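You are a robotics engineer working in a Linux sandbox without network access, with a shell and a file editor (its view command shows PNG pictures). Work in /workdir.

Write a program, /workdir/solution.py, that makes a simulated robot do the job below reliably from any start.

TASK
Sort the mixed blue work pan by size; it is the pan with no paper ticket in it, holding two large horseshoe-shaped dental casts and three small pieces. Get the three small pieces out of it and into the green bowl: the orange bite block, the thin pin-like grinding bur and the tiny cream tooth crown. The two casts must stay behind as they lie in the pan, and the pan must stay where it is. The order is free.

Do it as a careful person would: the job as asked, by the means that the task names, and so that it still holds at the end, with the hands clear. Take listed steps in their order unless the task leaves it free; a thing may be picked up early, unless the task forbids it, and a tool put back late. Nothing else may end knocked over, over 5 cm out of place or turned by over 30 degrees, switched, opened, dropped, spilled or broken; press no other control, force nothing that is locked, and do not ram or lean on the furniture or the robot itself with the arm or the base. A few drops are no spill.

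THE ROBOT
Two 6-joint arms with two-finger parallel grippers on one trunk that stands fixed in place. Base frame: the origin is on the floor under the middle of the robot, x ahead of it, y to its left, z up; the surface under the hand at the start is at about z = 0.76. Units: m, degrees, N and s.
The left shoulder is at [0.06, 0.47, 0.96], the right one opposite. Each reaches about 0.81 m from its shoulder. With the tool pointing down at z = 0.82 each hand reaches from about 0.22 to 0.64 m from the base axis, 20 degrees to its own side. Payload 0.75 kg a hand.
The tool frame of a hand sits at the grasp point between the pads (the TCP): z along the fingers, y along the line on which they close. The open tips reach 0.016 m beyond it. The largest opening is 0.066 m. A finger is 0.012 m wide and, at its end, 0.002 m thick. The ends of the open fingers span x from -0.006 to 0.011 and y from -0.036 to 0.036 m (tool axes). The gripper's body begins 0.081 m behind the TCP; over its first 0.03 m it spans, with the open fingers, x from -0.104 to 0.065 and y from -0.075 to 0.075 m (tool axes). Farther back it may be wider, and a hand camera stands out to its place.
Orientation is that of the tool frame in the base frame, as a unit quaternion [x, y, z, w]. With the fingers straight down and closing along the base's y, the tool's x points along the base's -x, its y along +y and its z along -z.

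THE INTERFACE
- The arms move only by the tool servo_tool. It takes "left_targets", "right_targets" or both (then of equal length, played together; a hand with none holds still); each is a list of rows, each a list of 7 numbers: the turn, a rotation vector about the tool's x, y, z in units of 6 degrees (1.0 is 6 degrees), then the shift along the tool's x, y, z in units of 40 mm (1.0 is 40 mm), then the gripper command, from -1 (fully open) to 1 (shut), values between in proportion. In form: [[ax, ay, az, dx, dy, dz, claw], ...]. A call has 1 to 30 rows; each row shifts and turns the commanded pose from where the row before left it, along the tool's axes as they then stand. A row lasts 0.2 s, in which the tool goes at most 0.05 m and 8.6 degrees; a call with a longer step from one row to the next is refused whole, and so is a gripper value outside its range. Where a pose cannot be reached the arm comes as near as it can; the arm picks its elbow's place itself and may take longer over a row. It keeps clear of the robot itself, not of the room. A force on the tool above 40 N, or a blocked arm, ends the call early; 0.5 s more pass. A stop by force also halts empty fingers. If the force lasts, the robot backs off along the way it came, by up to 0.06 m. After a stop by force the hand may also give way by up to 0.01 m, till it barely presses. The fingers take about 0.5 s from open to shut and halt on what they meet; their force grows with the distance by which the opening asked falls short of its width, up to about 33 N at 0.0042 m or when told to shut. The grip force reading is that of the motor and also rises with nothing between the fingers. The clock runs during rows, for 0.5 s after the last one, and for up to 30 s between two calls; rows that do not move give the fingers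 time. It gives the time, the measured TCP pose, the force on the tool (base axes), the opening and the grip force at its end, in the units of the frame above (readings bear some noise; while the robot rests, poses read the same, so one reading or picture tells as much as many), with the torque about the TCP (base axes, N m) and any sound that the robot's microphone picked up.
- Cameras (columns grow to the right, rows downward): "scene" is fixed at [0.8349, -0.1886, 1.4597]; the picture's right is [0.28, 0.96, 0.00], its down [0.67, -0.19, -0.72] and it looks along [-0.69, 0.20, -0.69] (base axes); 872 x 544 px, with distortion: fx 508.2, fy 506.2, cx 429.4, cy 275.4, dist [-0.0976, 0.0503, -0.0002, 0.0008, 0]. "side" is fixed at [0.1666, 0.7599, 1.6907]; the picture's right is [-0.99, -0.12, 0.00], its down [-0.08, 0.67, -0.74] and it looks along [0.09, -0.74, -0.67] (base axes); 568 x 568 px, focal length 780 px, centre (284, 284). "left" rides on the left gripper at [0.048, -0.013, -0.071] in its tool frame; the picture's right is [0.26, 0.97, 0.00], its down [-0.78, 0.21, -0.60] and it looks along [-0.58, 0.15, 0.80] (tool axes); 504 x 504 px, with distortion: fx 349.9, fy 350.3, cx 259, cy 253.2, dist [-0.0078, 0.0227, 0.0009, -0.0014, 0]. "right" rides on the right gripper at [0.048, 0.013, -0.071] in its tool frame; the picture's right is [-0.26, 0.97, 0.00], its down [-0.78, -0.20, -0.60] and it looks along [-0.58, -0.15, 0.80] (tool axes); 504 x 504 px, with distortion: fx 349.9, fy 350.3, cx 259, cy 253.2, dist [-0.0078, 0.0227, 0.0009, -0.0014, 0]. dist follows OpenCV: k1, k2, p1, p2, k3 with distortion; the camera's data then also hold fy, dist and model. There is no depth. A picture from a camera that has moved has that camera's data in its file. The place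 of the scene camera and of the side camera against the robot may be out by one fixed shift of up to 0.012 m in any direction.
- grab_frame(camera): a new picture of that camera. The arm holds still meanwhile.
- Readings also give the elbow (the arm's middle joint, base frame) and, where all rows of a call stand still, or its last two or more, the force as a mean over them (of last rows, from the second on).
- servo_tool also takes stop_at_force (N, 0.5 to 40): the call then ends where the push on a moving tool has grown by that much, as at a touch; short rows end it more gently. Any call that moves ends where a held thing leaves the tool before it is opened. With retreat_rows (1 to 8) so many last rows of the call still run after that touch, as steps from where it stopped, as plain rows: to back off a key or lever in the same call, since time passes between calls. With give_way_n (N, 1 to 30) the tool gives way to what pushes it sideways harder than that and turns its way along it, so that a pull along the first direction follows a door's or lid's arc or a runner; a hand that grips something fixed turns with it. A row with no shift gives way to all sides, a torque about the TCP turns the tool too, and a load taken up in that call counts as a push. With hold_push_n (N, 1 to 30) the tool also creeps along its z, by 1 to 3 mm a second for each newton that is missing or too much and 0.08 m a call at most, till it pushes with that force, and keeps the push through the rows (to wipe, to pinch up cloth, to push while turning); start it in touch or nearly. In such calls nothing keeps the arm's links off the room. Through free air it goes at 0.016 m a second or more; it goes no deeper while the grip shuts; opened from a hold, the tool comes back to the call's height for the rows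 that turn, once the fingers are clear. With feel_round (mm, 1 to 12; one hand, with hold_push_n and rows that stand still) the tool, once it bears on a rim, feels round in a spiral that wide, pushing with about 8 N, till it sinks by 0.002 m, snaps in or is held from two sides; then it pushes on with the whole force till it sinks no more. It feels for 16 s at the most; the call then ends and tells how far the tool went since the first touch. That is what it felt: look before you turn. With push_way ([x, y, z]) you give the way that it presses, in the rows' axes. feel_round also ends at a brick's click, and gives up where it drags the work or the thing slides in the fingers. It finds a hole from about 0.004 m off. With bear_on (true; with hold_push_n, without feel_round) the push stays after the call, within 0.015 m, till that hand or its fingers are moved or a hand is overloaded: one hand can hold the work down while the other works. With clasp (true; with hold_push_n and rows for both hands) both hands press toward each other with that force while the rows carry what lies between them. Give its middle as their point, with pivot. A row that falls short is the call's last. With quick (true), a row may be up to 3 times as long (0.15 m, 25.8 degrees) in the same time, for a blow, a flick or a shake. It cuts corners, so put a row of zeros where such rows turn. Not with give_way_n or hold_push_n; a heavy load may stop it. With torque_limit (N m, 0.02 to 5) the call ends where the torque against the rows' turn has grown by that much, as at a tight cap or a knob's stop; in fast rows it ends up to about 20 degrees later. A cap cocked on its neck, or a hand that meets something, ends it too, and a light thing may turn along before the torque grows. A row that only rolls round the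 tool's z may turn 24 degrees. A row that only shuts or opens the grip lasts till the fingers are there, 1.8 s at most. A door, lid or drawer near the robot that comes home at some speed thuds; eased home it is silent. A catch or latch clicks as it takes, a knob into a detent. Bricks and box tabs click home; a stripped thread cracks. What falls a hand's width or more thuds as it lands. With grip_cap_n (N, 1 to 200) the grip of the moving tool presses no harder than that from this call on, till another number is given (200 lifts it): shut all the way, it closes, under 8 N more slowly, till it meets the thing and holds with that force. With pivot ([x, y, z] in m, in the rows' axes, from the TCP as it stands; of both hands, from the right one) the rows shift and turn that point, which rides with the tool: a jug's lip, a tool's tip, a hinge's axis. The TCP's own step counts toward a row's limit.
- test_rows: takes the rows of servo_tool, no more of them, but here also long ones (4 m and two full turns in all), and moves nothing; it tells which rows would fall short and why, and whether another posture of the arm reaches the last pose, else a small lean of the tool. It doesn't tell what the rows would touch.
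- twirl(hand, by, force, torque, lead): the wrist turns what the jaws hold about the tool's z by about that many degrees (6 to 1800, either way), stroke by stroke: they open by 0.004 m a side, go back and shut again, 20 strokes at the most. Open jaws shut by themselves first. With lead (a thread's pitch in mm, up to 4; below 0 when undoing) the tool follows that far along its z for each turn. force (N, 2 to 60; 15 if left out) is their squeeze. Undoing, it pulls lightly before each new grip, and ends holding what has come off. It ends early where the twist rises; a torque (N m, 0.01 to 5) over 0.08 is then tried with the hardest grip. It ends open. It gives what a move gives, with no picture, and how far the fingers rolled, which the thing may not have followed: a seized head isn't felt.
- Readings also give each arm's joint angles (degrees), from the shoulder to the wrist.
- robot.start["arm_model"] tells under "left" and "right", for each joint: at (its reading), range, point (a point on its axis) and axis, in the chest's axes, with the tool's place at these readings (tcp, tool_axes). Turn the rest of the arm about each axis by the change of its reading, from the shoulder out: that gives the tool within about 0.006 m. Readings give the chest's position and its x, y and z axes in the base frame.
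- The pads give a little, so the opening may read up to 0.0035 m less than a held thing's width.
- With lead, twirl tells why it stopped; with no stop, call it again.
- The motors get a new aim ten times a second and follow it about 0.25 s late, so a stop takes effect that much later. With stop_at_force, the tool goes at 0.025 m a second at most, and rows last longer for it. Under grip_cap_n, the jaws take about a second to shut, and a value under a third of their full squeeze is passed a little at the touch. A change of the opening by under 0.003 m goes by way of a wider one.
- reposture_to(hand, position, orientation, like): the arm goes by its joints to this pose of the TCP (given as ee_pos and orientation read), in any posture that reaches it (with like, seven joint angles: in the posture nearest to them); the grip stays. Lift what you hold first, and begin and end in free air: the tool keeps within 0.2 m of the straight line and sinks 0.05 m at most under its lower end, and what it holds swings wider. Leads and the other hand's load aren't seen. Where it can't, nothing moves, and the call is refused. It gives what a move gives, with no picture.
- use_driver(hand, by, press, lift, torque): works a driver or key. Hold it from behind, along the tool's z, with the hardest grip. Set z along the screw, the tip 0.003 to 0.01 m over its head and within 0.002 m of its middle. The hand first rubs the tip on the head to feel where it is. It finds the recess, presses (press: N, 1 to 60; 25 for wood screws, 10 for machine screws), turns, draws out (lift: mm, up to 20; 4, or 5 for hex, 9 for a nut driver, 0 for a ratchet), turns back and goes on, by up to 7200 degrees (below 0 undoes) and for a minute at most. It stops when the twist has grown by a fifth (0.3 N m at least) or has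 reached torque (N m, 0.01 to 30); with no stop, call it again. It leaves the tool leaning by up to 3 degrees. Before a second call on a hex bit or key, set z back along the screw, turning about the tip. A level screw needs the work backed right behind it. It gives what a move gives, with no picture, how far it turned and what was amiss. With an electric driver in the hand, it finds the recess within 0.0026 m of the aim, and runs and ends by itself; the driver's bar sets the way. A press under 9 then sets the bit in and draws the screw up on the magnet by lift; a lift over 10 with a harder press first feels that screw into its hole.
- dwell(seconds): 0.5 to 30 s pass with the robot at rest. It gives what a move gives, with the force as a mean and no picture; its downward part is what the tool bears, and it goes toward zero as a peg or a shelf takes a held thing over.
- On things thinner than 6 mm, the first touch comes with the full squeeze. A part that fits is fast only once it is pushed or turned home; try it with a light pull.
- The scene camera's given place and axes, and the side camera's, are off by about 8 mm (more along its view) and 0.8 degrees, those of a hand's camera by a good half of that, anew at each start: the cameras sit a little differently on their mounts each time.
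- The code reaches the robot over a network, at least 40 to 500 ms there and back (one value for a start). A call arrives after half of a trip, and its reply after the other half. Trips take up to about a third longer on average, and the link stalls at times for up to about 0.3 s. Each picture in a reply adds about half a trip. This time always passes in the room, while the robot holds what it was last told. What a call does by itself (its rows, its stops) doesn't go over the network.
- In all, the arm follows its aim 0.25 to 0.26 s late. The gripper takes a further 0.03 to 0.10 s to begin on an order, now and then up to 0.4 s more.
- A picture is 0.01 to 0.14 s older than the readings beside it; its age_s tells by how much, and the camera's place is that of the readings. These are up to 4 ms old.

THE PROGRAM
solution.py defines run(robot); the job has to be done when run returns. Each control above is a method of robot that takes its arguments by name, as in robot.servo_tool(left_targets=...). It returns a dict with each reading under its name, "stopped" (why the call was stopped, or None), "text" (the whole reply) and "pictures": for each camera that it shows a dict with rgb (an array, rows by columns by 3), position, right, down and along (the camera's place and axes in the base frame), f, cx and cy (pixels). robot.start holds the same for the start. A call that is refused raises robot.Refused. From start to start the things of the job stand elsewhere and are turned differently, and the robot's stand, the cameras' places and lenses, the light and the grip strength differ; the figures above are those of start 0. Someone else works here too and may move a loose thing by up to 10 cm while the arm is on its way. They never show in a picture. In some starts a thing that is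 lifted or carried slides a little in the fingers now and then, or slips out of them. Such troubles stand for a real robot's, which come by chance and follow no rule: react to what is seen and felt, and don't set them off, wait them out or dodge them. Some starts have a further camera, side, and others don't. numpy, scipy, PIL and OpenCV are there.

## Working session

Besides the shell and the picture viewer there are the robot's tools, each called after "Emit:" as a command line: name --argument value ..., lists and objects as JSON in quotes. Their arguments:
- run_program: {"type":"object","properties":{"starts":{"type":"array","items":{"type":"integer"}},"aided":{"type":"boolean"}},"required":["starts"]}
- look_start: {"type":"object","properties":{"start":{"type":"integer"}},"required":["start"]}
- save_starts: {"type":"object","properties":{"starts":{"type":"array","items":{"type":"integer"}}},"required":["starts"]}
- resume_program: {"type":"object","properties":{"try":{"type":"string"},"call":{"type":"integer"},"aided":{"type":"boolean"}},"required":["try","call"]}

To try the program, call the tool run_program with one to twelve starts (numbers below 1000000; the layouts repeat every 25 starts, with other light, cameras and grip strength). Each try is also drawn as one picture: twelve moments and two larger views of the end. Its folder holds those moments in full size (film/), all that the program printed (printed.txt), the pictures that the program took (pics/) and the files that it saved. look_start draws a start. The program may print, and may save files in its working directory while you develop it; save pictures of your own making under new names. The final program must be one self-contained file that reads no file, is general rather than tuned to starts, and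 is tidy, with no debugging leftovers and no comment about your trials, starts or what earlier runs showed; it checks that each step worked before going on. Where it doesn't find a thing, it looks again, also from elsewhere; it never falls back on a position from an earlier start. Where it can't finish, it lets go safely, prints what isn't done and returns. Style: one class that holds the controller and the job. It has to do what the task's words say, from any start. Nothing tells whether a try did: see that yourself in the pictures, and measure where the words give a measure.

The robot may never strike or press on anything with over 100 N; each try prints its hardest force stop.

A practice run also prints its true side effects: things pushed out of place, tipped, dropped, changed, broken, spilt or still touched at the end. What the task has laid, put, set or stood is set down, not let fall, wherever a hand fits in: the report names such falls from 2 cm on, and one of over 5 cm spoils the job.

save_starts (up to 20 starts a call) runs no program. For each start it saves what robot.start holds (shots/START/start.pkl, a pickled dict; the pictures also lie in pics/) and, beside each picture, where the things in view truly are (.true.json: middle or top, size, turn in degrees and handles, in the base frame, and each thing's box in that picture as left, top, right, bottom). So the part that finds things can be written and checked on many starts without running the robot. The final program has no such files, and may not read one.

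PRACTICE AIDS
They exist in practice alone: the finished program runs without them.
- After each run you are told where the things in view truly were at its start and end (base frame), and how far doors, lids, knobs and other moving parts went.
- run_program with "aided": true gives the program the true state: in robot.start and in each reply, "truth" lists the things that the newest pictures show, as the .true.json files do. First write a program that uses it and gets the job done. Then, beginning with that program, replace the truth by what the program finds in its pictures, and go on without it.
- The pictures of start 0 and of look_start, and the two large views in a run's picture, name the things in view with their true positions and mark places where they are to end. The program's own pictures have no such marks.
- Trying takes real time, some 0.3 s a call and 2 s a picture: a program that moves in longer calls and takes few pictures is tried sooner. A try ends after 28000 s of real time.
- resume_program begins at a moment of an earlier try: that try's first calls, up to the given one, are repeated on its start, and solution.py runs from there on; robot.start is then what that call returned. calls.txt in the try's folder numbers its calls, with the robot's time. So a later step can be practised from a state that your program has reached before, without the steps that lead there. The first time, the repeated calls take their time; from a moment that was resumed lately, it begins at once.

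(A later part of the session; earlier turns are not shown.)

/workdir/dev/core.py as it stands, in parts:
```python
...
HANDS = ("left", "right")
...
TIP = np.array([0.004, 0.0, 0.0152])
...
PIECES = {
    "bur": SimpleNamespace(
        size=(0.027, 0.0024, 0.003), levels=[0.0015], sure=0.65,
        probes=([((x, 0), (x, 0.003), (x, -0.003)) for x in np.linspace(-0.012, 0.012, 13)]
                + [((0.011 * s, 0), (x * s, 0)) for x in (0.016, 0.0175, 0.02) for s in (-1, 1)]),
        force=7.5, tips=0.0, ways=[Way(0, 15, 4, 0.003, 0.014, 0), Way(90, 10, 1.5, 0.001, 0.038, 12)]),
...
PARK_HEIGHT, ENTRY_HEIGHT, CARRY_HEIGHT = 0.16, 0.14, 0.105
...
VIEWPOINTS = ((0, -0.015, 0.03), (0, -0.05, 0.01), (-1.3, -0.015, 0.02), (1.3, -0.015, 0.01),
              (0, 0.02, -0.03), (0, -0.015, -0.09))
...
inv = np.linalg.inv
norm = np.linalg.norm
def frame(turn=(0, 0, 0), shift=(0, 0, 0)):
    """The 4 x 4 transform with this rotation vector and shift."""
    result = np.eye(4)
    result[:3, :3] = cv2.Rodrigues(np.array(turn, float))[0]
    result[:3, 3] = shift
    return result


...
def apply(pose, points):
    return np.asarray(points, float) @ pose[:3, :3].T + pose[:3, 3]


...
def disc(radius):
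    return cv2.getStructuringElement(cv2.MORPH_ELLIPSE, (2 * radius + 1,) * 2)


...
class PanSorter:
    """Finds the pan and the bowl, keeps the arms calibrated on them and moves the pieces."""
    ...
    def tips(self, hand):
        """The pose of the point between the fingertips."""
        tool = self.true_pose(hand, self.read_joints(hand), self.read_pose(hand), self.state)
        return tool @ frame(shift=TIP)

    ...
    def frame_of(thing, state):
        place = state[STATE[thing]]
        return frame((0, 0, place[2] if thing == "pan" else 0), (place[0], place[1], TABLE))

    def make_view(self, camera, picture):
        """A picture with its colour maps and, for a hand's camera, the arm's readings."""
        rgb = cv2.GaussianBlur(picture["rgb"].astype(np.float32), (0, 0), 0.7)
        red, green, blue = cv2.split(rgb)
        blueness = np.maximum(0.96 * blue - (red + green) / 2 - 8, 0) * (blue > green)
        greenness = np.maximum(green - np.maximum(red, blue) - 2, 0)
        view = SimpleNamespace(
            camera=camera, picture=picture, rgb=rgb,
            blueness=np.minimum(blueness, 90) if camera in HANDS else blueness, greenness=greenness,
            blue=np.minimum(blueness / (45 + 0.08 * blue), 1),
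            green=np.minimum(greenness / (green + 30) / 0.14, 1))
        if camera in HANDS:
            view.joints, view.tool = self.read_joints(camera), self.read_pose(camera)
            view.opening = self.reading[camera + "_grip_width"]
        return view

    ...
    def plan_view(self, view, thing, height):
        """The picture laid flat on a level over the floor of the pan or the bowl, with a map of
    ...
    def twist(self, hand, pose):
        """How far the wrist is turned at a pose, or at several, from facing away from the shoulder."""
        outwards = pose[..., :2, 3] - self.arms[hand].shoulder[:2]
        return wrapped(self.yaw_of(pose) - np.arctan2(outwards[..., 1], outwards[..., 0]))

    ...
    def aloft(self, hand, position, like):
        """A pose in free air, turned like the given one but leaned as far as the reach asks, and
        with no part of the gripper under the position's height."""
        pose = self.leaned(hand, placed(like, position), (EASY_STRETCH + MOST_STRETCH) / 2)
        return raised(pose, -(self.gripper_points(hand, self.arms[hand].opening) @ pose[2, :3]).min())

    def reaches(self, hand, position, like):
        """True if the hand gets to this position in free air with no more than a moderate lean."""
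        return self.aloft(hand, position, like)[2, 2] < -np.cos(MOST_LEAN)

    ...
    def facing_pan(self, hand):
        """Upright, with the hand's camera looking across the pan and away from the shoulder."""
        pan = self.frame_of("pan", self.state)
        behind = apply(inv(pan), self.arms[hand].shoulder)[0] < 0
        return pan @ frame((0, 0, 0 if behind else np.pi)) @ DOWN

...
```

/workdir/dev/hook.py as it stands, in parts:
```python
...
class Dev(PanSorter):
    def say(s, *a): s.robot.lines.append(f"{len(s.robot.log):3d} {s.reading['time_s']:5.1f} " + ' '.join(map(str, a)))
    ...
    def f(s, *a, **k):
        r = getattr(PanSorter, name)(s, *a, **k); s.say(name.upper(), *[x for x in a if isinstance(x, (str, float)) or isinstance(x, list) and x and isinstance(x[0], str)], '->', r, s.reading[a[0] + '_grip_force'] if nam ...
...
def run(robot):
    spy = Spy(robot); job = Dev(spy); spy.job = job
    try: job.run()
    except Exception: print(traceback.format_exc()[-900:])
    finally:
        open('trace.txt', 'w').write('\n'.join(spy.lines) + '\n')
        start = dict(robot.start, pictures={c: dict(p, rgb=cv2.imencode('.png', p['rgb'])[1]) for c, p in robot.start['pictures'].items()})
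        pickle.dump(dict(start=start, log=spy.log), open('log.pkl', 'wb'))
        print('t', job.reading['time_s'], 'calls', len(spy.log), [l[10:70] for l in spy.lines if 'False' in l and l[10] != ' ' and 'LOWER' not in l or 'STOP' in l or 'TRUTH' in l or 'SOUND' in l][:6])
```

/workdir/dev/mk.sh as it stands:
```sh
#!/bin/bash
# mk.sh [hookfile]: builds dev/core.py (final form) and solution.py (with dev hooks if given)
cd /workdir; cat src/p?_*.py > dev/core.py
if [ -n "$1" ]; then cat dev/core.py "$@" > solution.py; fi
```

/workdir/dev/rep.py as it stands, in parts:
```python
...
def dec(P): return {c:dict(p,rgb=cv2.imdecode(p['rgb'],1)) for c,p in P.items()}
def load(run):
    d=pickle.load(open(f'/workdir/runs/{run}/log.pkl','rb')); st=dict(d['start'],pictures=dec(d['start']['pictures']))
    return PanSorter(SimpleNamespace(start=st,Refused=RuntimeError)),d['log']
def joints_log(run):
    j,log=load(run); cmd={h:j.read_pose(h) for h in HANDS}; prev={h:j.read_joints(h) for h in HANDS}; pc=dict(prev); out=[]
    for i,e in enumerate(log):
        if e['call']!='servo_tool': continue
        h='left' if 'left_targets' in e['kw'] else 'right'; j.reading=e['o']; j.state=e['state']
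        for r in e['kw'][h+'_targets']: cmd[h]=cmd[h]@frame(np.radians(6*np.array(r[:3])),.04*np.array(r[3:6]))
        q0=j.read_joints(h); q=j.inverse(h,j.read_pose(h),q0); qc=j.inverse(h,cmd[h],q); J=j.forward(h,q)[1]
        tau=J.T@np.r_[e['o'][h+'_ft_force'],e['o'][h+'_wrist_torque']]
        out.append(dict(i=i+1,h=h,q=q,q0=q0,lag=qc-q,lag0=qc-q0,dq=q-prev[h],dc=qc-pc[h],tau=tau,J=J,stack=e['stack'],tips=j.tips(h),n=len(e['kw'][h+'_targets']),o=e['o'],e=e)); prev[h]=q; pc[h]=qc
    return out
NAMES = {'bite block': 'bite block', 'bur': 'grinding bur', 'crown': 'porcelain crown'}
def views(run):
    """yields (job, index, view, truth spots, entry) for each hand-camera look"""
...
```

View /workdir/dev/m1.png

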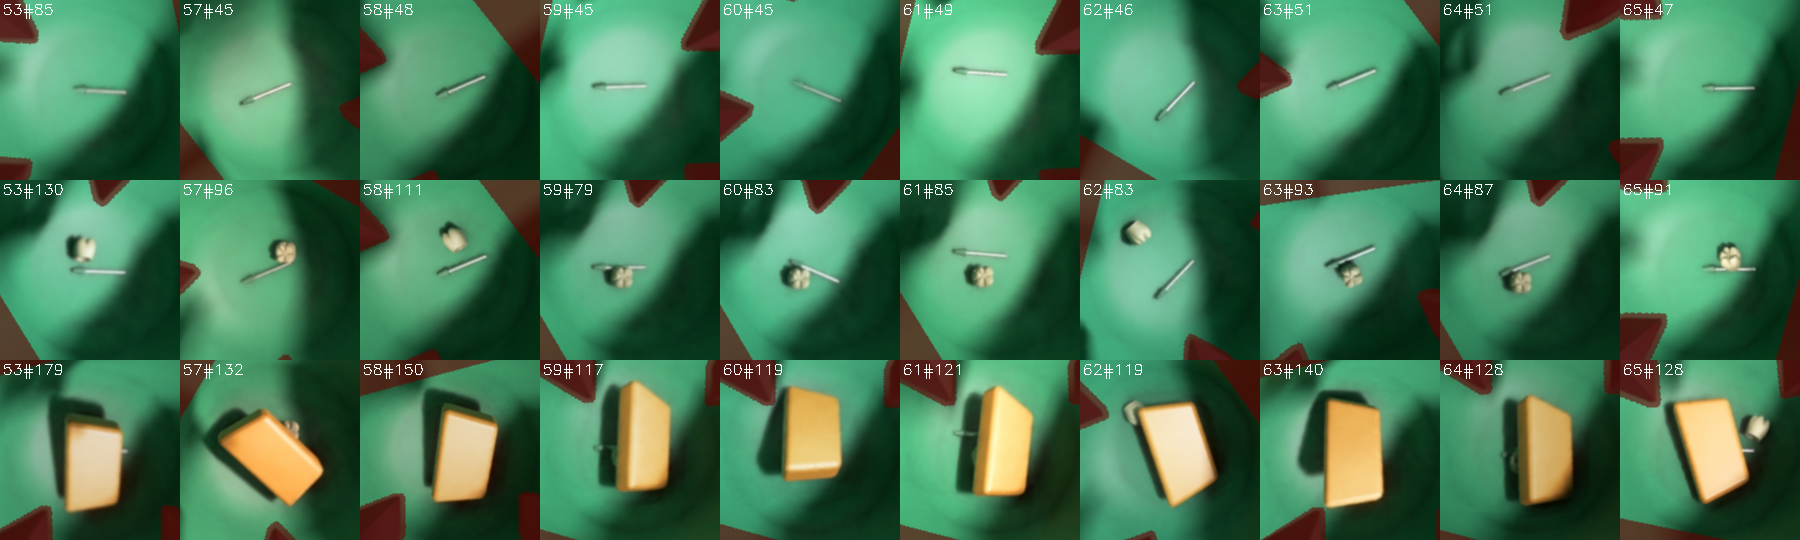

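```bash
cd /workdir; export OMP_NUM_THREADS=1; grep "sight bur" runs/016_start53/trace.txt | cut -c1-80; cat > dev/held.py <<'EOF'
# held.py prefixes: the pictures of held pieces over the bowl; and the opening during each carry
import sys; sys.path.insert(0,'dev')
from rep import *
import glob,os
rows={n:[] for n in PIECES}
for r in sorted(sum((glob.glob(f'runs/{p}*') for p in sys.argv[1:]),[])):
    run=os.path.basename(r); j,log=load(run); W={}; seen=set()
    for i,e in enumerate(log):
        for h,n in e['holds'].items():
            if not n: continue
            if e['call']=='servo_tool': W.setdefault(n,[]).append(round(e['o'][h+'_grip_width']*1e3,1))
            if e['kw'].get('camera')==h and n not in seen:
                seen.add(n); im=dec(e['o']['pictures'])[h]['rgb'][...,::-1]; r0=130 if n=='bite block' else 50; im=cv2.resize(cv2.getRectSubPix(im,(2*r0,2*r0),(255,200)),(100,100),interpolation=cv2.INTER_AREA); cv2.putText(im,run[9:]+h[0],(2,12),0,.45,(255,255,255),1); rows[n].append(im)
    print(run[9:],{n[:2]:(w[0],min(w),max(w)) for n,w in W.items()})
m=max(map(len,rows.values())); cv2.imwrite('dev/m1.png',np.vstack([np.hstack(v+[v[0]*0]*(m-len(v))) for v in rows.values()]))
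EOF
python3 dev/held.py 013 015 016
```

```text
 17  30.7   sight bur True [-14.8  54.0] m0.78 err None
 19  43.9   sight bur True [-13.2  53.7] m0.76 err None
 21  48.5   sight bur True [-12.6  53.7] m0.85 err None
 29  59.2   sight bur True [-12.8  53.8] m0.79 err None
 48  91.8   sight bur True [-12.1  46.9] m0.77 err None
 51 107.3   sight bur True [-11.2  47.4] m0.75 err None
 53 112.1   sight bur True [-10.8  47.0] m0.86 err None
 60 121.2   sight bur True [-10.4  47.0] m0.84 err None
14 {'bu': (1.4, 1.4, 1.4), 'cr': (10.8, 10.8, 10.8), 'bi': (25.3, 25.3, 25.3)}
15 {'bu': (1.5, 1.5, 1.5), 'cr': (10.2, 10.2, 10.2), 'bi': (47.3, 47.3, 47.3)}
16 {'bu': (1.5, 1.5, 1.5), 'cr': (10.4, 10.4, 10.4), 'bi': (25.1, 25.1, 25.1)}
27 {'bu': (1.4, 1.4, 1.4), 'cr': (9.0, 9.0, 9.0), 'bi': (25.3, 25.3, 25.3)}
51 {'bu': (1.8, 1.8, 1.8), 'cr': (8.8, 8.8, 8.8), 'bi': (25.2, 25.2, 25.2)}
52 {'bu': (1.2, 1.2, 1.2), 'cr': (9.5, 9.5, 9.5), 'bi': (26.1, 26.1, 26.1)}
53 {'bu': (2.6, 2.6, 2.9), 'cr': (8.6, 8.6, 8.6), 'bi': (27.0, 26.4, 27.0)}
54 {'bu': (1.4, 1.4, 1.4), 'cr': (10.6, 10.6, 10.6), 'bi': (25.4, 25.4, 25.4)}
55 {'bu': (1.5, 1.5, 1.5), 'cr': (10.5, 10.5, 10.5), 'bi': (48.0, 46.1, 48.0)}
56 {'bu': (1.8, 1.8, 1.8), 'cr': (10.3, 8.9, 10.3), 'bi': (25.4, 25.4, 25.4)}
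53 {'bu': (1.3, 1.3, 1.3), 'cr': (10.3, 10.3, 10.3), 'bi': (25.3, 25.2, 25.3)}
57 {'bu': (1.3, 1.3, 1.6), 'cr': (10.5, 10.5, 10.5), 'bi': (25.3, 25.3, 25.3)}
58 {'bu': (1.7, 1.7, 1.7), 'cr': (8.8, 8.5, 8.8), 'bi': (25.1, 25.1, 25.1)}
59 {'bu': (1.7, 1.7, 1.7), 'cr': (10.5, 10.5, 10.5), 'bi': (25.4, 25.3, 25.4)}
60 {'bu': (1.6, 1.6, 1.6), 'cr': (10.5, 10.5, 10.5), 'bi': (25.1, 25.1, 25.1)}
61 {'bu': (1.8, 1.8, 1.8), 'cr': (10.8, 10.8, 10.8), 'bi': (25.2, 25.2, 25.2)}
62 {'bu': (1.2, 1.2, 1.2), 'cr': (9.3, 8.9, 9.3), 'bi': (46.5, 45.2, 46.5)}
63 {'bu': (1.5, 1.5, 1.5), 'cr': (8.9, 8.9, 8.9), 'bi': (25.4, 25.3, 25.4)}
64 {'bu': (1.7, 1.7, 1.7), 'cr': (10.6, 10.6, 10.6), 'bi': (25.6, 25.6, 25.6)}
65 {'bu': (1.8, 1.8, 1.8), 'cr': (8.5, 8.5, 8.5), 'bi': (25.3, 25.3, 25.3)}
```

View /workdir/dev/m1.png

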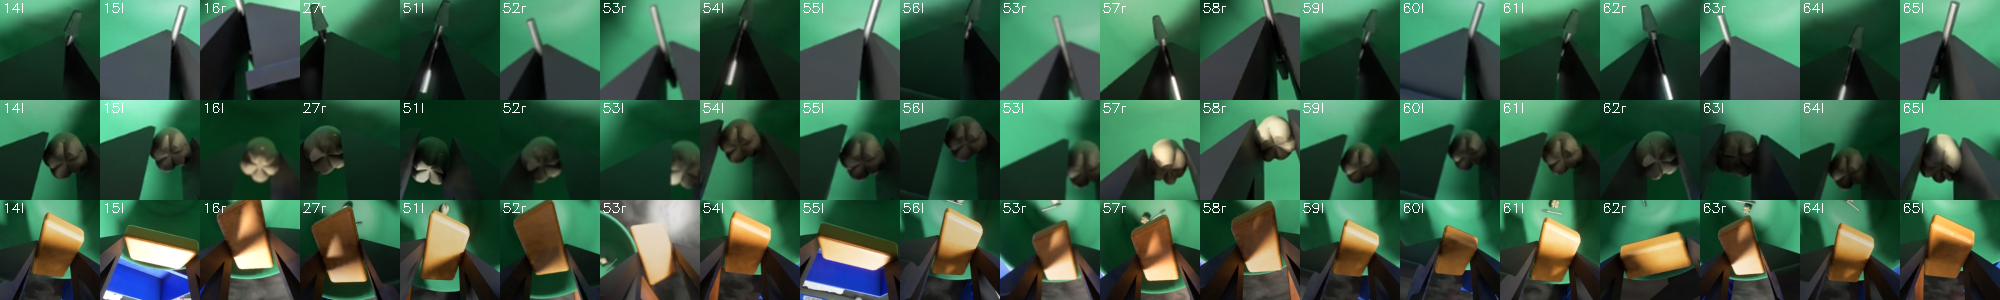

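```bash
cd /workdir; cp -r src dev/src_v4; cat > dev/hook_slip.py <<'EOF'

# ---- practice: let each piece go once on its way, as if it had slipped out ----
def send(s, hand, rows, **kw):
    st = [f.name for f in traceback.extract_stack()]; a = s.arms[hand]
    rng = s.__dict__.setdefault('srng', np.random.default_rng(int(abs(s.robot.start['left_ee_pos'][0]) * 1e4) + 1)); done = s.__dict__.setdefault('dropped', {})
    if a.holds and a.holds not in done: done[a.holds] = 'pick' if rng.random() < .2 else 'put'
    if a.holds and done[a.holds] in st and 'move' in st and len(rows) > 3:
        done[a.holds] = None; k = int(rng.integers(2, len(rows) - 1))
        PanSorter.send(s, hand, rows[:k]); w = s.reading[hand + '_grip_width']; t = s.tips(hand)[:3, 3]
        a.opening = w + .008; PanSorter.send(s, hand, [rows[k]] ); a.opening = 0; PanSorter.send(s, hand, [np.zeros(6)] * 5)
        s.say('FAKESLIP False', a.holds, apply(inv(s.frame_of('pan', s.state)), t) * 1e3)
        return PanSorter.send(s, hand, rows[k + 1:])
    return PanSorter.send(s, hand, rows, **kw)
Dev.send = send
EOF
sed -i "s/or 'SOUND' in l\]\[:6\])/or 'SOUND' in l if 'PICK' not in l][:9])/" dev/hook.py; dev/mk.sh dev/hook.py dev/hook_slip.py
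```

```text
(no output)
```

Emit:
run_program --starts '[66,67,68,76,77]' --aided true

```text
start 66: the program ran to its end; ended at 383 s after 212 calls; force stops 0; side effects: none; picture: runs/017_start66/film.png
truly, at the start (base frame, m): bite block middle [0.456, -0.06, 0.769], turned -90.0 degrees; green mixing bowl middle [0.312, -0.02, 0.803], turned -90.0 degrees; grinding bur middle [0.442, -0.005, 0.764], turned -90.0 degrees; porcelain crown middle [0.455, 0.04, 0.768], turned -90.0 degrees; dental cast middle [0.425, -0.179, 0.777], turned 61.0 degrees; dental cast middle [0.489, -0.125, 0.777], turned -79.0 degrees; lamp head middle [0.473, 0.14, 1.257], turned to -0.0 degrees (shut 0.0, open 35.0); lamp button middle [0.457, 0.1, 1.302], slid to -0.0 (shut 0.0, open 0.003); blue work pan middle [0.455, -0.06, 0.797], turned 0.0 degrees; lid middle [0.559, 0.172, 0.82], turned -115.0 degrees; locking tweezers leaf middle [0.518, -0.355, 0.768], turned to 4.5 degrees (shut 0.0, open 4.0); syringe plunger middle [0.518, 0.135, 0.767], slid to -0.0 (shut 0.0, open 0.045); blue spatula middle [0.608, -0.155, 0.771], turned 26.0 degrees; locking tweezers middle [0.514, -0.352, 0.761], turned 89.0 degrees; paper tissue middle [0.595, -0.142, 0.768]; glaze syringe middle [0.516, 0.213, 0.767], turned 92.0 degrees
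truly, at the end (base frame, m): bite block middle [0.306, -0.022, 0.775], turned -55.0 degrees; green mixing bowl middle [0.312, -0.02, 0.803], turned -90.0 degrees; porcelain crown middle [0.316, -0.014, 0.769], turned 175.0 degrees; dental cast middle [0.425, -0.169, 0.777], turned 60.0 degrees; dental cast middle [0.49, -0.117, 0.777], turned -80.0 degrees; locking tweezers leaf middle [0.518, -0.355, 0.768], turned to 4.5 degrees (shut 0.0, open 4.0); locking tweezers middle [0.514, -0.352, 0.761], turned 89.0 degrees; powder jar lid middle [0.538, -0.444, 0.84], turned to 128.0 degrees (shut 0.0, open 170.0); syringe cap middle [0.514, 0.27, 0.767], turned 92.0 degrees; tweezers slide lock middle [0.517, -0.414, 0.765], slid to 0.0 (shut 0.0, open 0.08); stone die middle [0.533, 0.4, 0.773], turned -70.0 degrees; powder spoon middle [0.558, -0.424, 0.819], turned -81.0 degrees; glaze syringe middle [0.516, 0.22, 0.767], turned 92.0 degrees; pink flask lid middle [0.438, -0.643, 0.975], turned -90.0 degrees; porcelain powder jar middle [0.556, -0.41, 0.79], turned -160.0 degrees; pink flask middle [0.438, -0.643, 0.866], turned -90.0 degrees
truly, parts that move: lamp head turns from 0 (shut) to 35 (open) degrees: -0 at the start, -0 to -0 on the way, -0 at the end; lamp button slides from 0 (shut) to 3 (open) mm: -0 at the start, -0 to -0 on the way, -0 at the end; locking tweezers leaf turns from 0 (shut) to 4 (open) degrees: 4.5 at the start, 4.5 to 4.5 on the way, 4.5 at the end; syringe plunger slides from 0 (shut) to 45 (open) mm: -0 at the start, -0 to -0 on the way, -0 at the end; ceramic-tipped tweezers leaf turns from 0 (shut) to 4 (open) degrees: 4.5 at the start, 4.5 to 4.5 on the way, 4.5 at the end; tweezers slide lock slides from 0 (shut) to 80 (open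) mm: 0 at the start, 0 to 0 on the way, 0 at the end; powder jar lid turns from 0 (shut) to 170 (open) degrees: 128 at the start, 128 to 128 on the way, 128 at the end
All three pieces are in the bowl.
t 383.4 calls 212 ['FAKESLIP False bur [-15.0  54.2   6.0]', 'FAKESLIP False crown [-6.3 60.8 67.4]', 'PUT crown right -> False ', 'FAKESLIP False bite block [ 0.1 -6.7 20.8]']

start 67: the program ran to its end; ended at 760 s after 332 calls; force stops 0; side effects: none; picture: runs/017_start67/film.png
truly, at the start (base frame, m): bite block middle [0.406, -0.01, 0.769], turned -90.0 degrees; green mixing bowl middle [0.262, 0.03, 0.803], turned -90.0 degrees; grinding bur middle [0.392, 0.045, 0.764], turned -90.0 degrees; porcelain crown middle [0.405, 0.09, 0.768], turned -90.0 degrees; dental cast middle [0.375, -0.129, 0.777], turned 61.0 degrees; dental cast middle [0.439, -0.075, 0.777], turned -79.0 degrees; lamp head middle [0.423, 0.19, 1.257], turned to -0.0 degrees (shut 0.0, open 35.0); lamp button middle [0.407, 0.15, 1.302], slid to -0.0 (shut 0.0, open 0.003); blue work pan middle [0.405, -0.01, 0.797], turned 0.0 degrees; blue spatula middle [0.558, -0.105, 0.771], turned 26.0 degrees; locking tweezers leaf middle [0.468, -0.305, 0.768], turned to 4.5 degrees (shut 0.0, open 4.0); paper tissue middle [0.545, -0.092, 0.768]; locking tweezers middle [0.464, -0.302, 0.761], turned 89.0 degrees; stirring stick middle [0.59, -0.237, 0.82], turned -1.0 degrees; stirring stick middle [0.59, -0.249, 0.819], turned 2.0 degrees; paper tissue middle [0.57, -0.107, 0.769]
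truly, at the end (base frame, m): green mixing bowl middle [0.262, 0.03, 0.803], turned -90.0 degrees; dental cast middle [0.376, -0.132, 0.777], turned 61.0 degrees; dental cast middle [0.441, -0.079, 0.777], turned -79.0 degrees; powder jar lid middle [0.488, -0.394, 0.84], turned to 128.0 degrees (shut 0.0, open 170.0); syringe cap middle [0.464, 0.314, 0.767], turned 92.0 degrees; locking tweezers leaf middle [0.468, -0.305, 0.768], turned to 4.5 degrees (shut 0.0, open 4.0); tweezers slide lock middle [0.467, -0.364, 0.765], slid to 0.0 (shut 0.0, open 0.08); locking tweezers middle [0.464, -0.302, 0.761], turned 89.0 degrees; glaze syringe middle [0.466, 0.263, 0.767], turned 92.0 degrees; pink flask middle [0.388, -0.593, 0.866], turned -90.0 degrees; powder spoon middle [0.508, -0.374, 0.819], turned -81.0 degrees; ceramic-tipped tweezers leaf middle [0.485, 0.262, 0.767], turned to 4.5 degrees (shut 0.0, open 4.0); porcelain powder jar middle [0.506, -0.36, 0.79], turned -160.0 degrees; ceramic-tipped tweezers middle [0.489, 0.258, 0.761], turned -90.0 degrees; orange lid middle [0.497, -0.513, 0.889], turned -90.0 degrees; lid middle [0.509, 0.222, 0.82], turned -115.0 degrees
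truly, parts that move: lamp head turns from 0 (shut) to 35 (open) degrees: -0 at the start, -0 to -0 on the way, -0 at the end; lamp button slides from 0 (shut) to 3 (open) mm: -0 at the start, -0 to -0 on the way, -0 at the end; locking tweezers leaf turns from 0 (shut) to 4 (open) degrees: 4.5 at the start, 4.5 to 4.5 on the way, 4.5 at the end; syringe plunger slides from 0 (shut) to 45 (open) mm: -0 at the start, -0 to -0 on the way, -0 at the end; ceramic-tipped tweezers leaf turns from 0 (shut) to 4 (open) degrees: 4.5 at the start, 4.5 to 4.5 on the way, 4.5 at the end; powder jar lid turns from 0 (shut) to 170 (open) degrees: 128 at the start, 128 to 128 on the way, 128 at the end; tweezers slide lock slides from 0 (shut) to 80 (open) mm: 0 at the start, 0 to 0 on the way, 0 at the end
Not seen in the bowl: crown
t 759.6 calls 332 ['FAKESLIP False bur [-11.7  44.6  70.7]', 'PUT bur left -> False ', 'LINE_UP crown left -> False ', 'FAKESLIP False crown [-126.5   42.7  108.7]', 'PUT crown left -> False ', 'FAKESLIP False bite block [  0.2  13.5  55.5]', 'PUT bite block left -> False ', 'SEARCH_PAN left crown -> False ', 'IN_BOWL crown left -> False ']

start 68: the program ran to its end; ended at 385 s after 213 calls; force stops 0; side effects: none; picture: runs/017_start68/film.png
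truly, at the start (base frame, m): bite block middle [0.456, -0.01, 0.769], turned -90.0 degrees; green mixing bowl middle [0.312, 0.03, 0.803], turned -90.0 degrees; grinding bur middle [0.442, 0.045, 0.764], turned -90.0 degrees; porcelain crown middle [0.455, 0.09, 0.768], turned -90.0 degrees; dental cast middle [0.425, -0.129, 0.777], turned 61.0 degrees; dental cast middle [0.489, -0.075, 0.777], turned -79.0 degrees; lamp head middle [0.473, 0.19, 1.257], turned to -0.0 degrees (shut 0.0, open 35.0); blue work pan middle [0.455, -0.01, 0.797], turned 0.0 degrees; lid middle [0.559, 0.222, 0.82], turned -115.0 degrees; blue spatula middle [0.608, -0.105, 0.771], turned 26.0 degrees; paper tissue middle [0.595, -0.092, 0.768]; syringe plunger middle [0.518, 0.185, 0.767], slid to -0.0 (shut 0.0, open 0.045); locking tweezers leaf middle [0.518, -0.305, 0.768], turned to 4.5 degrees (shut 0.0, open 4.0); glaze syringe middle [0.516, 0.263, 0.767], turned 91.0 degrees; paper tissue middle [0.62, -0.108, 0.769]; locking tweezers middle [0.514, -0.302, 0.761], turned 89.0 degrees
truly, at the end (base frame, m): bite block middle [0.316, 0.035, 0.776], turned -117.0 degrees; green mixing bowl middle [0.311, 0.03, 0.803], turned -89.0 degrees; porcelain crown middle [0.306, 0.047, 0.769], turned 9.0 degrees; dental cast middle [0.422, -0.137, 0.777], turned 62.0 degrees; dental cast middle [0.485, -0.082, 0.777], turned -78.0 degrees; powder jar lid middle [0.538, -0.394, 0.84], turned to 128.0 degrees (shut 0.0, open 170.0); pink flask middle [0.438, -0.593, 0.866], turned -90.0 degrees; tweezers slide lock middle [0.517, -0.365, 0.765], slid to 0.0 (shut 0.0, open 0.08); locking tweezers leaf middle [0.518, -0.305, 0.768], turned to 4.5 degrees (shut 0.0, open 4.0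); locking tweezers middle [0.514, -0.302, 0.761], turned 89.0 degrees; syringe cap middle [0.514, 0.314, 0.767], turned 91.0 degrees; glaze syringe middle [0.516, 0.263, 0.767], turned 91.0 degrees; powder spoon middle [0.558, -0.374, 0.819], turned -81.0 degrees; orange lid middle [0.547, -0.513, 0.889], turned -90.0 degrees; porcelain powder jar middle [0.556, -0.36, 0.79], turned -160.0 degrees; ceramic-tipped tweezers leaf middle [0.535, 0.262, 0.767], turned to 4.5 degrees (shut 0.0, open 4.0)
truly, parts that move: lamp head turns from 0 (shut) to 35 (open) degrees: -0 at the start, -0 to -0 on the way, -0 at the end; syringe plunger slides from 0 (shut) to 45 (open) mm: -0 at the start, -0 to -0 on the way, -0 at the end; locking tweezers leaf turns from 0 (shut) to 4 (open) degrees: 4.5 at the start, 4.5 to 4.5 on the way, 4.5 at the end; ceramic-tipped tweezers leaf turns from 0 (shut) to 4 (open) degrees: 4.5 at the start, 4.5 to 4.5 on the way, 4.5 at the end; powder jar lid turns from 0 (shut) to 170 (open) degrees: 128 at the start, 128 to 128 on the way, 128 at the end; tweezers slide lock slides from 0 (shut) to 80 (open) mm: 0 at the start, 0 to 0 on the way, 0 at the end
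All three pieces are in the bowl.
t 385.4 calls 213 ['FAKESLIP False bur [-50.6  31.8 106.7]', 'PUT bur left -> False ', 'FAKESLIP False crown [ -4.2  29.3 105.0]', 'PUT crown left -> False ', 'FAKESLIP False bite block [ 36.4  29.1  11.7]']

start 76: the program ran to its end; ended at 440 s after 225 calls; force stops 0; side effects: none; picture: runs/017_start76/film.png
truly, at the start (base frame, m): bite block middle [0.406, 0.04, 0.769], turned -90.0 degrees; green mixing bowl middle [0.262, 0.08, 0.803], turned -90.0 degrees; grinding bur middle [0.392, 0.095, 0.764], turned -90.0 degrees; porcelain crown middle [0.405, 0.14, 0.768], turned -90.0 degrees; dental cast middle [0.375, -0.079, 0.777], turned 61.0 degrees; dental cast middle [0.439, -0.025, 0.777], turned -79.0 degrees; lamp head middle [0.423, 0.24, 1.257], turned to -0.0 degrees (shut 0.0, open 35.0); lamp button middle [0.407, 0.2, 1.302], slid to -0.0 (shut 0.0, open 0.003); blue work pan middle [0.405, 0.04, 0.797], turned 0.0 degrees; blue spatula middle [0.558, -0.055, 0.771], turned 26.0 degrees; paper tissue middle [0.545, -0.042, 0.768]; locking tweezers leaf middle [0.468, -0.255, 0.768], turned to 4.5 degrees (shut 0.0, open 4.0); paper tissue middle [0.57, -0.057, 0.769]; locking tweezers middle [0.464, -0.252, 0.761], turned 89.0 degrees; stirring stick middle [0.59, -0.187, 0.82], turned -1.0 degrees; glass slab middle [0.572, -0.048, 0.763], turned -97.0 degrees
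truly, at the end (base frame, m): bite block middle [0.261, 0.073, 0.773], turned -63.0 degrees; green mixing bowl middle [0.262, 0.08, 0.803], turned -90.0 degrees; porcelain crown middle [0.265, 0.076, 0.784], turned -120.0 degrees; dental cast middle [0.374, -0.079, 0.777], turned 61.0 degrees; dental cast middle [0.439, -0.025, 0.777], turned -79.0 degrees; pink flask lid middle [0.388, -0.543, 0.975], turned -90.0 degrees; pink flask middle [0.388, -0.543, 0.866], turned -90.0 degrees; powder jar lid middle [0.488, -0.344, 0.84], turned to 128.0 degrees (shut 0.0, open 170.0); syringe cap middle [0.464, 0.364, 0.767], turned 92.0 degrees; glaze syringe middle [0.466, 0.313, 0.767], turned 92.0 degrees; tweezers slide lock middle [0.467, -0.314, 0.765], slid to 0.0 (shut 0.0, open 0.08); orange lid middle [0.497, -0.463, 0.889], turned -90.0 degrees; ceramic-tipped tweezers leaf middle [0.485, 0.312, 0.767], turned to 4.5 degrees (shut 0.0, open 4.0); syringe plunger middle [0.468, 0.235, 0.767], slid to -0.0 (shut 0.0, open 0.045); lid middle [0.509, 0.272, 0.82], turned -115.0 degrees; locking tweezers leaf middle [0.468, -0.255, 0.768], turned to 4.5 degrees (shut 0.0, open 4.0)
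truly, parts that move: lamp head turns from 0 (shut) to 35 (open) degrees: -0 at the start, -0 to -0 on the way, -0 at the end; lamp button slides from 0 (shut) to 3 (open) mm: -0 at the start, -0 to -0 on the way, -0 at the end; locking tweezers leaf turns from 0 (shut) to 4 (open) degrees: 4.5 at the start, 4.5 to 4.5 on the way, 4.5 at the end; syringe plunger slides from 0 (shut) to 45 (open) mm: -0 at the start, -0 to -0 on the way, -0 at the end; ceramic-tipped tweezers leaf turns from 0 (shut) to 4 (open) degrees: 4.5 at the start, 4.5 to 4.5 on the way, 4.5 at the end; powder jar lid turns from 0 (shut) to 170 (open) degrees: 128 at the start, 128 to 128 on the way, 128 at the end; tweezers slide lock slides from 0 (shut) to 80 (open) mm: 0 at the start, 0 to 0 on the way, 0 at the end
All three pieces are in the bowl.
t 439.8 calls 225 ['FAKESLIP False bur [-48.8  33.9 106.1]', 'PUT bur left -> False ', 'LINE_UP crown left -> False ', 'FAKESLIP False crown [-18.3  29.3 108.5]', 'PUT crown left -> False ', 'FAKESLIP False bite block [-17.0   8.3 104.1]', 'PUT bite block left -> False ', 'IN_BOWL crown left -> False ', 'SEARCH_PAN left crown -> False ']

start 77: the program ran to its end; ended at 574 s after 259 calls; force stops 0; side effects: none; picture: runs/017_start77/film.png
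truly, at the start (base frame, m): bite block middle [0.386, -0.33, 0.769], turned -135.0 degrees; green mixing bowl middle [0.313, -0.199, 0.803], turned -135.0 degrees; grinding bur middle [0.415, -0.281, 0.764], turned -135.0 degrees; porcelain crown middle [0.456, -0.258, 0.768], turned -135.0 degrees; dental cast middle [0.28, -0.391, 0.777], turned 16.0 degrees; dental cast middle [0.363, -0.399, 0.777], turned -124.0 degrees; stirring stick middle [0.356, -0.62, 0.82], turned -46.0 degrees; stirring stick middle [0.347, -0.629, 0.819], turned -43.0 degrees; blue spatula middle [0.426, -0.504, 0.771], turned -19.0 degrees; paper tissue middle [0.427, -0.486, 0.768]; paper tissue middle [0.433, -0.514, 0.769]; powder jar lid middle [0.173, -0.659, 0.84], turned to 128.0 degrees (shut 0.0, open 170.0); glass slab middle [0.441, -0.509, 0.763], turned -142.0 degrees; powder spoon middle [0.201, -0.659, 0.819], turned -126.0 degrees; red rinse bowl middle [0.334, -0.663, 0.789], turned -135.0 degrees; lamp button middle [0.5, -0.217, 1.302], slid to -0.0 (shut 0.0, open 0.003)
truly, at the end (base frame, m): bite block middle [0.315, -0.204, 0.77], turned -131.0 degrees; green mixing bowl middle [0.313, -0.199, 0.803], turned -135.0 degrees; porcelain crown middle [0.295, -0.197, 0.769], turned -92.0 degrees; dental cast middle [0.285, -0.386, 0.777], turned 16.0 degrees; dental cast middle [0.368, -0.394, 0.777], turned -124.0 degrees; blue work pan middle [0.391, -0.323, 0.797], turned -45.0 degrees; locking tweezers leaf middle [0.222, -0.581, 0.768], turned to 4.5 degrees (shut 0.0, open 4.0); locking tweezers middle [0.221, -0.577, 0.761], turned 44.0 degrees; blue spatula middle [0.426, -0.504, 0.771], turned -19.0 degrees; paper tissue middle [0.427, -0.486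, 0.768]; paper tissue middle [0.433, -0.514, 0.769]; glass slab middle [0.441, -0.509, 0.763], turned -142.0 degrees; stirring stick middle [0.356, -0.62, 0.82], turned -46.0 degrees; tweezers slide lock middle [0.178, -0.623, 0.765], slid to 0.0 (shut 0.0, open 0.08); stirring stick middle [0.347, -0.629, 0.819], turned -43.0 degrees; powder jar lid middle [0.173, -0.659, 0.84], turned to 128.0 degrees (shut 0.0, open 170.0)
truly, parts that move: powder jar lid turns from 0 (shut) to 170 (open) degrees: 128 at the start, 128 to 128 on the way, 128 at the end; lamp button slides from 0 (shut) to 3 (open) mm: -0 at the start, -0 to -0 on the way, -0 at the end; locking tweezers leaf turns from 0 (shut) to 4 (open) degrees: 4.5 at the start, 4.5 to 4.5 on the way, 4.5 at the end; tweezers slide lock slides from 0 (shut) to 80 (open) mm: 0 at the start, 0 to 0 on the way, 0 at the end; syringe plunger slides from 0 (shut) to 45 (open) mm: -0 at the start, -0 to -0 on the way, -0 at the end; ceramic-tipped tweezers leaf turns from 0 (shut) to 4 (open) degrees: 4.5 at the start, 4.5 to 4.5 on the way, 4.5 at the end
Not seen in the bowl: bur
t 573.8 calls 259 ['FAKESLIP False bur [-24.5  70.7  71.2]', 'PUT bur right -> False ', 'FAKESLIP False crown [  2.9  46.5  92.5]', 'PUT crown right -> False ', 'FAKESLIP False bite block [-52.6  12.6 105.4]', 'PUT bite block right -> False ', 'SEARCH_PAN right bur -> False ', 'IN_BOWL bur right -> False ', 'SEARCH_PAN right bur -> False ']
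```

```bash
cd /workdir; export OMP_NUM_THREADS=1; for s in 67 76 77; do echo == $s; grep -v "  cr \|  mv \|  look\|  locate\|SURVEY\|LOWER\|GRIP\|  plan\|sight.*False\|PUT_BACK" runs/017_start$s/trace.txt | grep -v "sight bite" | cut -c1-100 | awk '/FAKE/{f=1} f' | head -42; done; cat > /tmp/d.py <<'EOF'
import sys; sys.path.insert(0,'dev')
from rep import *
np.set_printoptions(precision=0,suppress=True)
for run,name in (('017_start67','crown'),('017_start76','crown'),('017_start77','bur')):
    last=None
    for j,i,v,S,e in views(run):
        t=[t for t in e['o'].get('truth') or [] if t['name']==NAMES[name]]
        if t and not e['holds'][v.camera]:
            p=apply(inv(j.frame_of('pan',j.state)),t[0]['centre'])*1e3
            if last is None or norm(p-last)>6: print(run,i,name,p,t[0].get('yaw'),t[0].get('size')); last=p
EOF
python3 /tmp/d.py
```

```text
== 67
 39  81.2 FAKESLIP False bur [-11.7  44.6  70.7]
 40  83.9 PUT bur left -> False 
 44  89.2   sight bur True [ 42.6  46.6] m0.88 err [ 0.6 -6.4]
 44  89.2   sight crown True [  0.3  95.7] m0.78 err [ 0.3 -4.3]
 44  89.2 SEARCH_PAN left bur -> True 
 48 106.5   sight bur True [ 42.1  49.1] m0.87 err [ 0.1 -3.9]
 56 118.5   sight bur True [ 42.6  48.9] m0.61 err [ 0.6 -4.1]
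 56 118.5 LINE_UP bur left -> True 
 67 136.7 PICK bur left -> True 
 81 163.2 PUT bur left -> True 
 83 165.0 IN_BOWL bur left -> True 
 88 174.4   sight crown True [   0.5  102.4] m0.80 err [-0.5  2.4]
 88 174.4 SEARCH_PAN left crown -> True 
 92 188.5 LINE_UP crown left -> False 
 92 188.5 PICK crown left -> False 
 97 198.5   sight crown True [ 38.5  22.3] m0.91 err [-0.5  0.3]
 97 198.5 SEARCH_PAN left crown -> True 
 99 205.9   sight crown True [ 38.4  20.9] m0.90 err [-0.6 -1.1]
101 210.3   sight crown True [ 37.4  21.4] m0.86 err [-1.6 -0.6]
108 220.3   sight crown True [ 37.5  21.2] m0.84 err [-1.5 -0.8]
108 220.3 LINE_UP crown left -> True 
115 233.3 PICK crown left -> True 
118 240.9 FAKESLIP False crown [-126.5   42.7  108.7]
119 241.8 PUT crown left -> False 
123 247.2 SEARCH_PAN left bite block -> True 
133 271.0 LINE_UP bite block left -> True 
139 284.0 PICK bite block left -> True 
142 289.3 FAKESLIP False bite block [  0.2  13.5  55.5]
143 292.4 PUT bite block left -> False 
147 299.0 SEARCH_PAN left bite block -> True 
157 322.8 LINE_UP bite block left -> True 
165 337.5 PICK bite block left -> True 
176 357.0 PUT bite block left -> True 
178 358.8 IN_BOWL bite block left -> True 
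193 399.8 SEARCH_PAN left crown -> False 
197 409.1 IN_BOWL crown left -> False 
205 430.0 BRING right -> None 
217 464.1 SEARCH_PAN right crown -> False 
232 503.7 SEARCH_PAN right crown -> False 
236 512.6 IN_BOWL crown right -> False 
241 524.2 BRING left -> None 
255 562.1 SEARCH_PAN left crown -> False 
== 76
 40  77.1 FAKESLIP False bur [-48.8  33.9 106.1]
 41  78.7 PUT bur left -> False 
 45  83.5   sight bur True [-49.8  34.3] m0.70 err [-0.8  1.3]
 45  83.5   sight crown True [   0.7  102.4] m0.80 err [ 0.7  2.4]
 45  83.5 SEARCH_PAN left bur -> True 
 47  99.2   sight bur True [-49.3  34.4] m0.87 err [-0.3  1.4]
 49 104.3   sight bur True [-48.3  34.7] m0.85 err [ 0.7  1.7]
 55 113.0   sight bur True [-49.3  34.2] m0.82 err [-0.3  1.2]
 55 113.0 LINE_UP bur left -> True 
 64 127.2 PICK bur left -> True 
 75 144.9 PUT bur left -> True 
 77 146.5 IN_BOWL bur left -> True 
 82 158.8   sight crown True [   0.8  102.1] m0.81 err [ 0.8  1.1]
 82 158.8 SEARCH_PAN left crown -> True 
 84 167.0   sight crown True [ -0.3 102.2] m0.51 err [-0.3  1.2]
 86 172.2   sight crown True [-44.1  45.4] m0.85 err [-0.1 -0.6]
 86 172.2 LINE_UP crown left -> False 
 86 172.2 PICK crown left -> False 
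 91 181.9   sight crown True [-43.9  46.5] m0.83 err [ 0.1  0.5]
 91 181.9 SEARCH_PAN left crown -> True 
 93 195.1   sight crown True [-43.9  48.2] m0.90 err [ 0.1  2.2]
 95 199.2   sight crown True [-44.2  48.1] m0.72 err [-0.2  2.1]
101 207.2   sight crown True [-43.3  47.5] m0.67 err [ 0.7  1.5]
101 207.2 LINE_UP crown left -> True 
109 219.8 PICK crown left -> True 
112 225.2 FAKESLIP False crown [-18.3  29.3 108.5]
113 227.2 PUT crown left -> False 
117 235.8   sight crown True [-19.4  27.3] m0.80 err [ 0.6  0.3]
117 235.8 SEARCH_PAN left bite block -> True 
128 259.3 LINE_UP bite block left -> True 
135 272.1 PICK bite block left -> True 
138 278.5 FAKESLIP False bite block [-17.0   8.3 104.1]
139 280.5 PUT bite block left -> False 
143 286.5   sight crown True [-33.8  28.1] m0.89 err [ 0.2  0.1]
143 286.5 SEARCH_PAN left bite block -> True 
152 307.4 LINE_UP bite block left -> True 
159 320.2 PICK bite block left -> True 
169 335.8 PUT bite block left -> True 
171 337.4 IN_BOWL bite block left -> True 
176 345.8   sight crown True [-33.9  27.6] m0.90 err [ 0.1 -0.4]
176 345.8 SEARCH_PAN left crown -> True 
178 351.9   sight crown True [-34.1  28.1] m0.88 err [-0.1  0.1]
== 77
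 59 120.1 FAKESLIP False bur [-24.5  70.7  71.2]
 60 123.0 PUT bur right -> False 
 64 131.8   sight crown True [   1.9  112.7] m0.81 err [ 0.5  6.6]
 64 131.8 SEARCH_PAN right crown -> True 
 66 143.2   sight crown True [   1.5  108.3] m0.62 err [ 0.1  2.2]
 68 148.1   sight crown True [   0.8  104.9] m0.84 err [-0.6 -1.2]
 74 155.8   sight crown True [   1.7  104.3] m0.72 err [ 0.2 -1.8]
 74 155.8 LINE_UP crown right -> True 
 81 168.1 PICK crown right -> True 
 84 173.4 FAKESLIP False crown [  2.9  46.5  92.5]
 85 176.1 PUT crown right -> False 
 89 182.2   sight crown True [  3.3  45.7] m0.89 err [ 0.5 -2.4]
 89 182.2 SEARCH_PAN right crown -> True 
 91 191.6   sight crown True [  3.5  45.9] m0.83 err [ 0.6 -2.2]
 93 196.7   sight crown True [  3.3  46.1] m0.87 err [ 0.5 -2.0]
100 205.5   sight crown True [  3.6  45.4] m0.80 err [ 0.7 -2.7]
100 205.5 LINE_UP crown right -> True 
107 217.5 PICK crown right -> True 
118 234.9 PUT crown right -> True 
120 236.6 IN_BOWL crown right -> True 
125 244.8 SEARCH_PAN right bite block -> True 
135 267.2 LINE_UP bite block right -> True 
141 279.2 PICK bite block right -> True 
144 286.3 FAKESLIP False bite block [-52.6  12.6 105.4]
145 287.9 PUT bite block right -> False 
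149 294.1 SEARCH_PAN right bite block -> True 
159 323.9 LINE_UP bite block right -> True 
166 337.3 PICK bite block right -> True 
177 356.2 PUT bite block right -> True 
179 357.8 IN_BOWL bite block right -> True 
194 401.8 SEARCH_PAN right bur -> False 
198 411.3 IN_BOWL bur right -> False 
213 452.6 SEARCH_PAN right bur -> False 
217 462.6 IN_BOWL bur right -> False 
232 503.0 SEARCH_PAN right bur -> False 
236 512.6 IN_BOWL bur right -> False 
251 555.0 SEARCH_PAN right bur -> False 
255 564.7 IN_BOWL bur right -> False 
017_start67 9 crown [  3. 100.   8.] -90.0 [0.01, 0.01, 0.01]
017_start67 92 crown [41. 22.  8.] -92.0 [0.01, 0.01, 0.01]
017_start67 123 crown [-134.   46.    9.] -53.0 [0.01, 0.01, 0.01]
017_start76 9 crown [-1. 97.  8.] -90.0 [0.01, 0.01, 0.01]
017_start76 86 crown [-41.  44.   8.] -91.0 [0.01, 0.01, 0.01]
017_start76 117 crown [-17.  24.   8.] -91.0 [0.01, 0.01, 0.01]
017_start76 143 crown [-32.  26.   8.] -122.0 [0.01, 0.01, 0.01]
017_start76 210 crown [-134.   34.   24.] -120.0 [0.01, 0.01, 0.01]
017_start77 9 bur [-12.  59.   4.] -135.0 [0.004, 0.003, 0.027]
017_start77 36 bur [-24. 125.   5.] 50.0 [0.004, 0.003, 0.027]
017_start77 66 bur [-70. 116.   4.] 131.0 [0.004, 0.003, 0.027]
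017_start77 151 bur [-72. 110.   4.] 131.0 [0.004, 0.003, 0.027]
```

```bash
cd /workdir; export OMP_NUM_THREADS=1; awk '$1>=24 && $1<=37' runs/017_start77/trace.txt | cut -c1-150; cat > dev/cover.py <<'EOF'
import sys; sys.path.insert(0,'dev')
from rep import *
import itertools
RUNS={'A':'016_start58','B':'016_start61','C':'016_start62','D':'016_start59','E':'016_start60'}
def cover(j,h,vp,pic):
    t,x,y=vp; pan,facing=j.frame_of('pan',j.state),j.facing_pan(h); pos,like=apply(pan,(0,y,CARRY_HEIGHT))-x*facing[:3,0],frame((0,0,t))@facing
    if not j.reaches(h,pos,like): return None
    pose=j.aloft(h,pos,like)
    if abs(j.twist(h,pose))>np.radians(150): return None
    v=SimpleNamespace(camera=h,picture=pic,blue=np.zeros((504,504),np.float32),green=np.zeros((504,504),np.float32),rgb=np.zeros((504,504,3),np.float32),opening=.066)
    cam=pose@frame(shift=-TIP)@j.arms[h].mount; J=PanSorter.__new__(PanSorter); J.__dict__=dict(j.__dict__)
    J.camera_pose=lambda view,thing=None,state=None: j.arms[h].mount if thing=='tool' else inv(pan)@cam
    p=J.plan_view(v,'pan',.002); ok=cv2.erode((p.shown|~p.inside).astype(np.uint8),disc(24))>0
    return (ok&p.inside)[::8,::8],p.inside[::8,::8]
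if __name__=='__main__':
    ims=[]
    for L,run in RUNS.items():
        j,log=load(run); j.state=log[20]['state'].copy(); row=[]
        for h in HANDS:
            pic=j.robot.start['pictures'][h]; C=[cover(j,h,vp,pic) for vp in VIEWPOINTS]; C=[c for c in C if c]
            if not C: row.append(np.zeros((85,43))); continue
            n=sum(c[0].astype(int) for c in C); row.append(np.where(C[0][1],np.minimum(n,3)*60+60*(n>0),30)); print(L,h,len(C),'covered %.2f'%((n>0).sum()/C[0][1].sum()))
        ims+=row
    cv2.imwrite('dev/m1.png',cv2.resize(np.hstack(ims)[::-1].astype(np.uint8),None,fx=4,fy=4,interpolation=0))
EOF
python3 dev/cover.py
```

```text
 24  53.9   cr r z10.0 ask [-0.7 -0.3 -5.1] got [-1.0 -0.2 -3.9] F [-2  0  4] w 0.0139
 25  55.0   cr r z7.5 ask [-0.0 -0.1 -2.7] got [-1.1 -0.4 -2.6] F [-3  0  5] w 0.0139
 26  56.1   cr r z5.5 ask [ 0.7  0.2 -1.5] got [ 0.9  0.2 -2.0] F [-2  0  5] w 0.0139
 27  57.1   cr r z4.2 ask [ 0.1  0.1 -1.5] got [ 0.4 -0.1 -1.3] F [ 0 -1  7] w 0.0139
 28  58.2   cr r z4.1 ask [-0.2  0.1 -1.5] got [ 0.1  0.0 -0.1] F [-3 -2  9] w 0.0138
 29  59.3   cr r z4.0 ask [-0.0  0.0 -1.5] got [ 0.2  0.1 -0.1] F [-5 -3 13] w 0.0132
 29  59.3 LOWER right 0.008 -> True 
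 30  61.6 GRIP right 7.5 -> 0.0 18.2
 31  63.0 GRIP right 0.014 -> 0.014 0.0
 31  63.0 PICK bur right -> False 
 31  63.0 PUT_BACK right -> None 
 33  63.0   locate pan True [ 0.0  0.0  0.0] cpu 2.1
 33  63.0 SURVEY_BENCH ['pan'] -> True 
 34  68.9   mv r search_pan/rise/go z107.4 err [-2.9 -1.9  1.8] rot0.4 F [14  6 -4] w 0.0142
 35  70.2   mv r search_pan/fly_to/go z105.8 err [-0.8 -0.5  0.8] rot0.2 F [16  5 -2] w 0.0661
 36  70.2   look {'pan': (24, 26), 'bowl': (0, 0)}
 36  70.2   sight bur True [-26.7 121.0] m0.77 err [-0.6  5.7]
 36  70.2   sight crown True [   1.4  112.9] m0.82 err [-0.1  6.8]
 36  70.2   sight bite block True [ 0.9  4.0] m0.93 err [-0.5  5.4]
 36  70.2 SEARCH_PAN right bur -> True 
 36  70.2   plan bur right 0.014 0.0 [141.0   5.0  -6.0] cost 4.8 room 9 st 0.708
 37  85.0   mv r pick/line_up/fly_to/go z107.3 err [-0.2 -1.7  0.9] rot0.3 F [14  9 -3] w 0.0144
A left 4 covered 0.86
A right 6 covered 0.92
B left 6 covered 0.92
B right 6 covered 0.91
C right 6 covered 0.94
D left 6 covered 0.90
D right 6 covered 0.92
E left 5 covered 0.88
E right 6 covered 0.90
```

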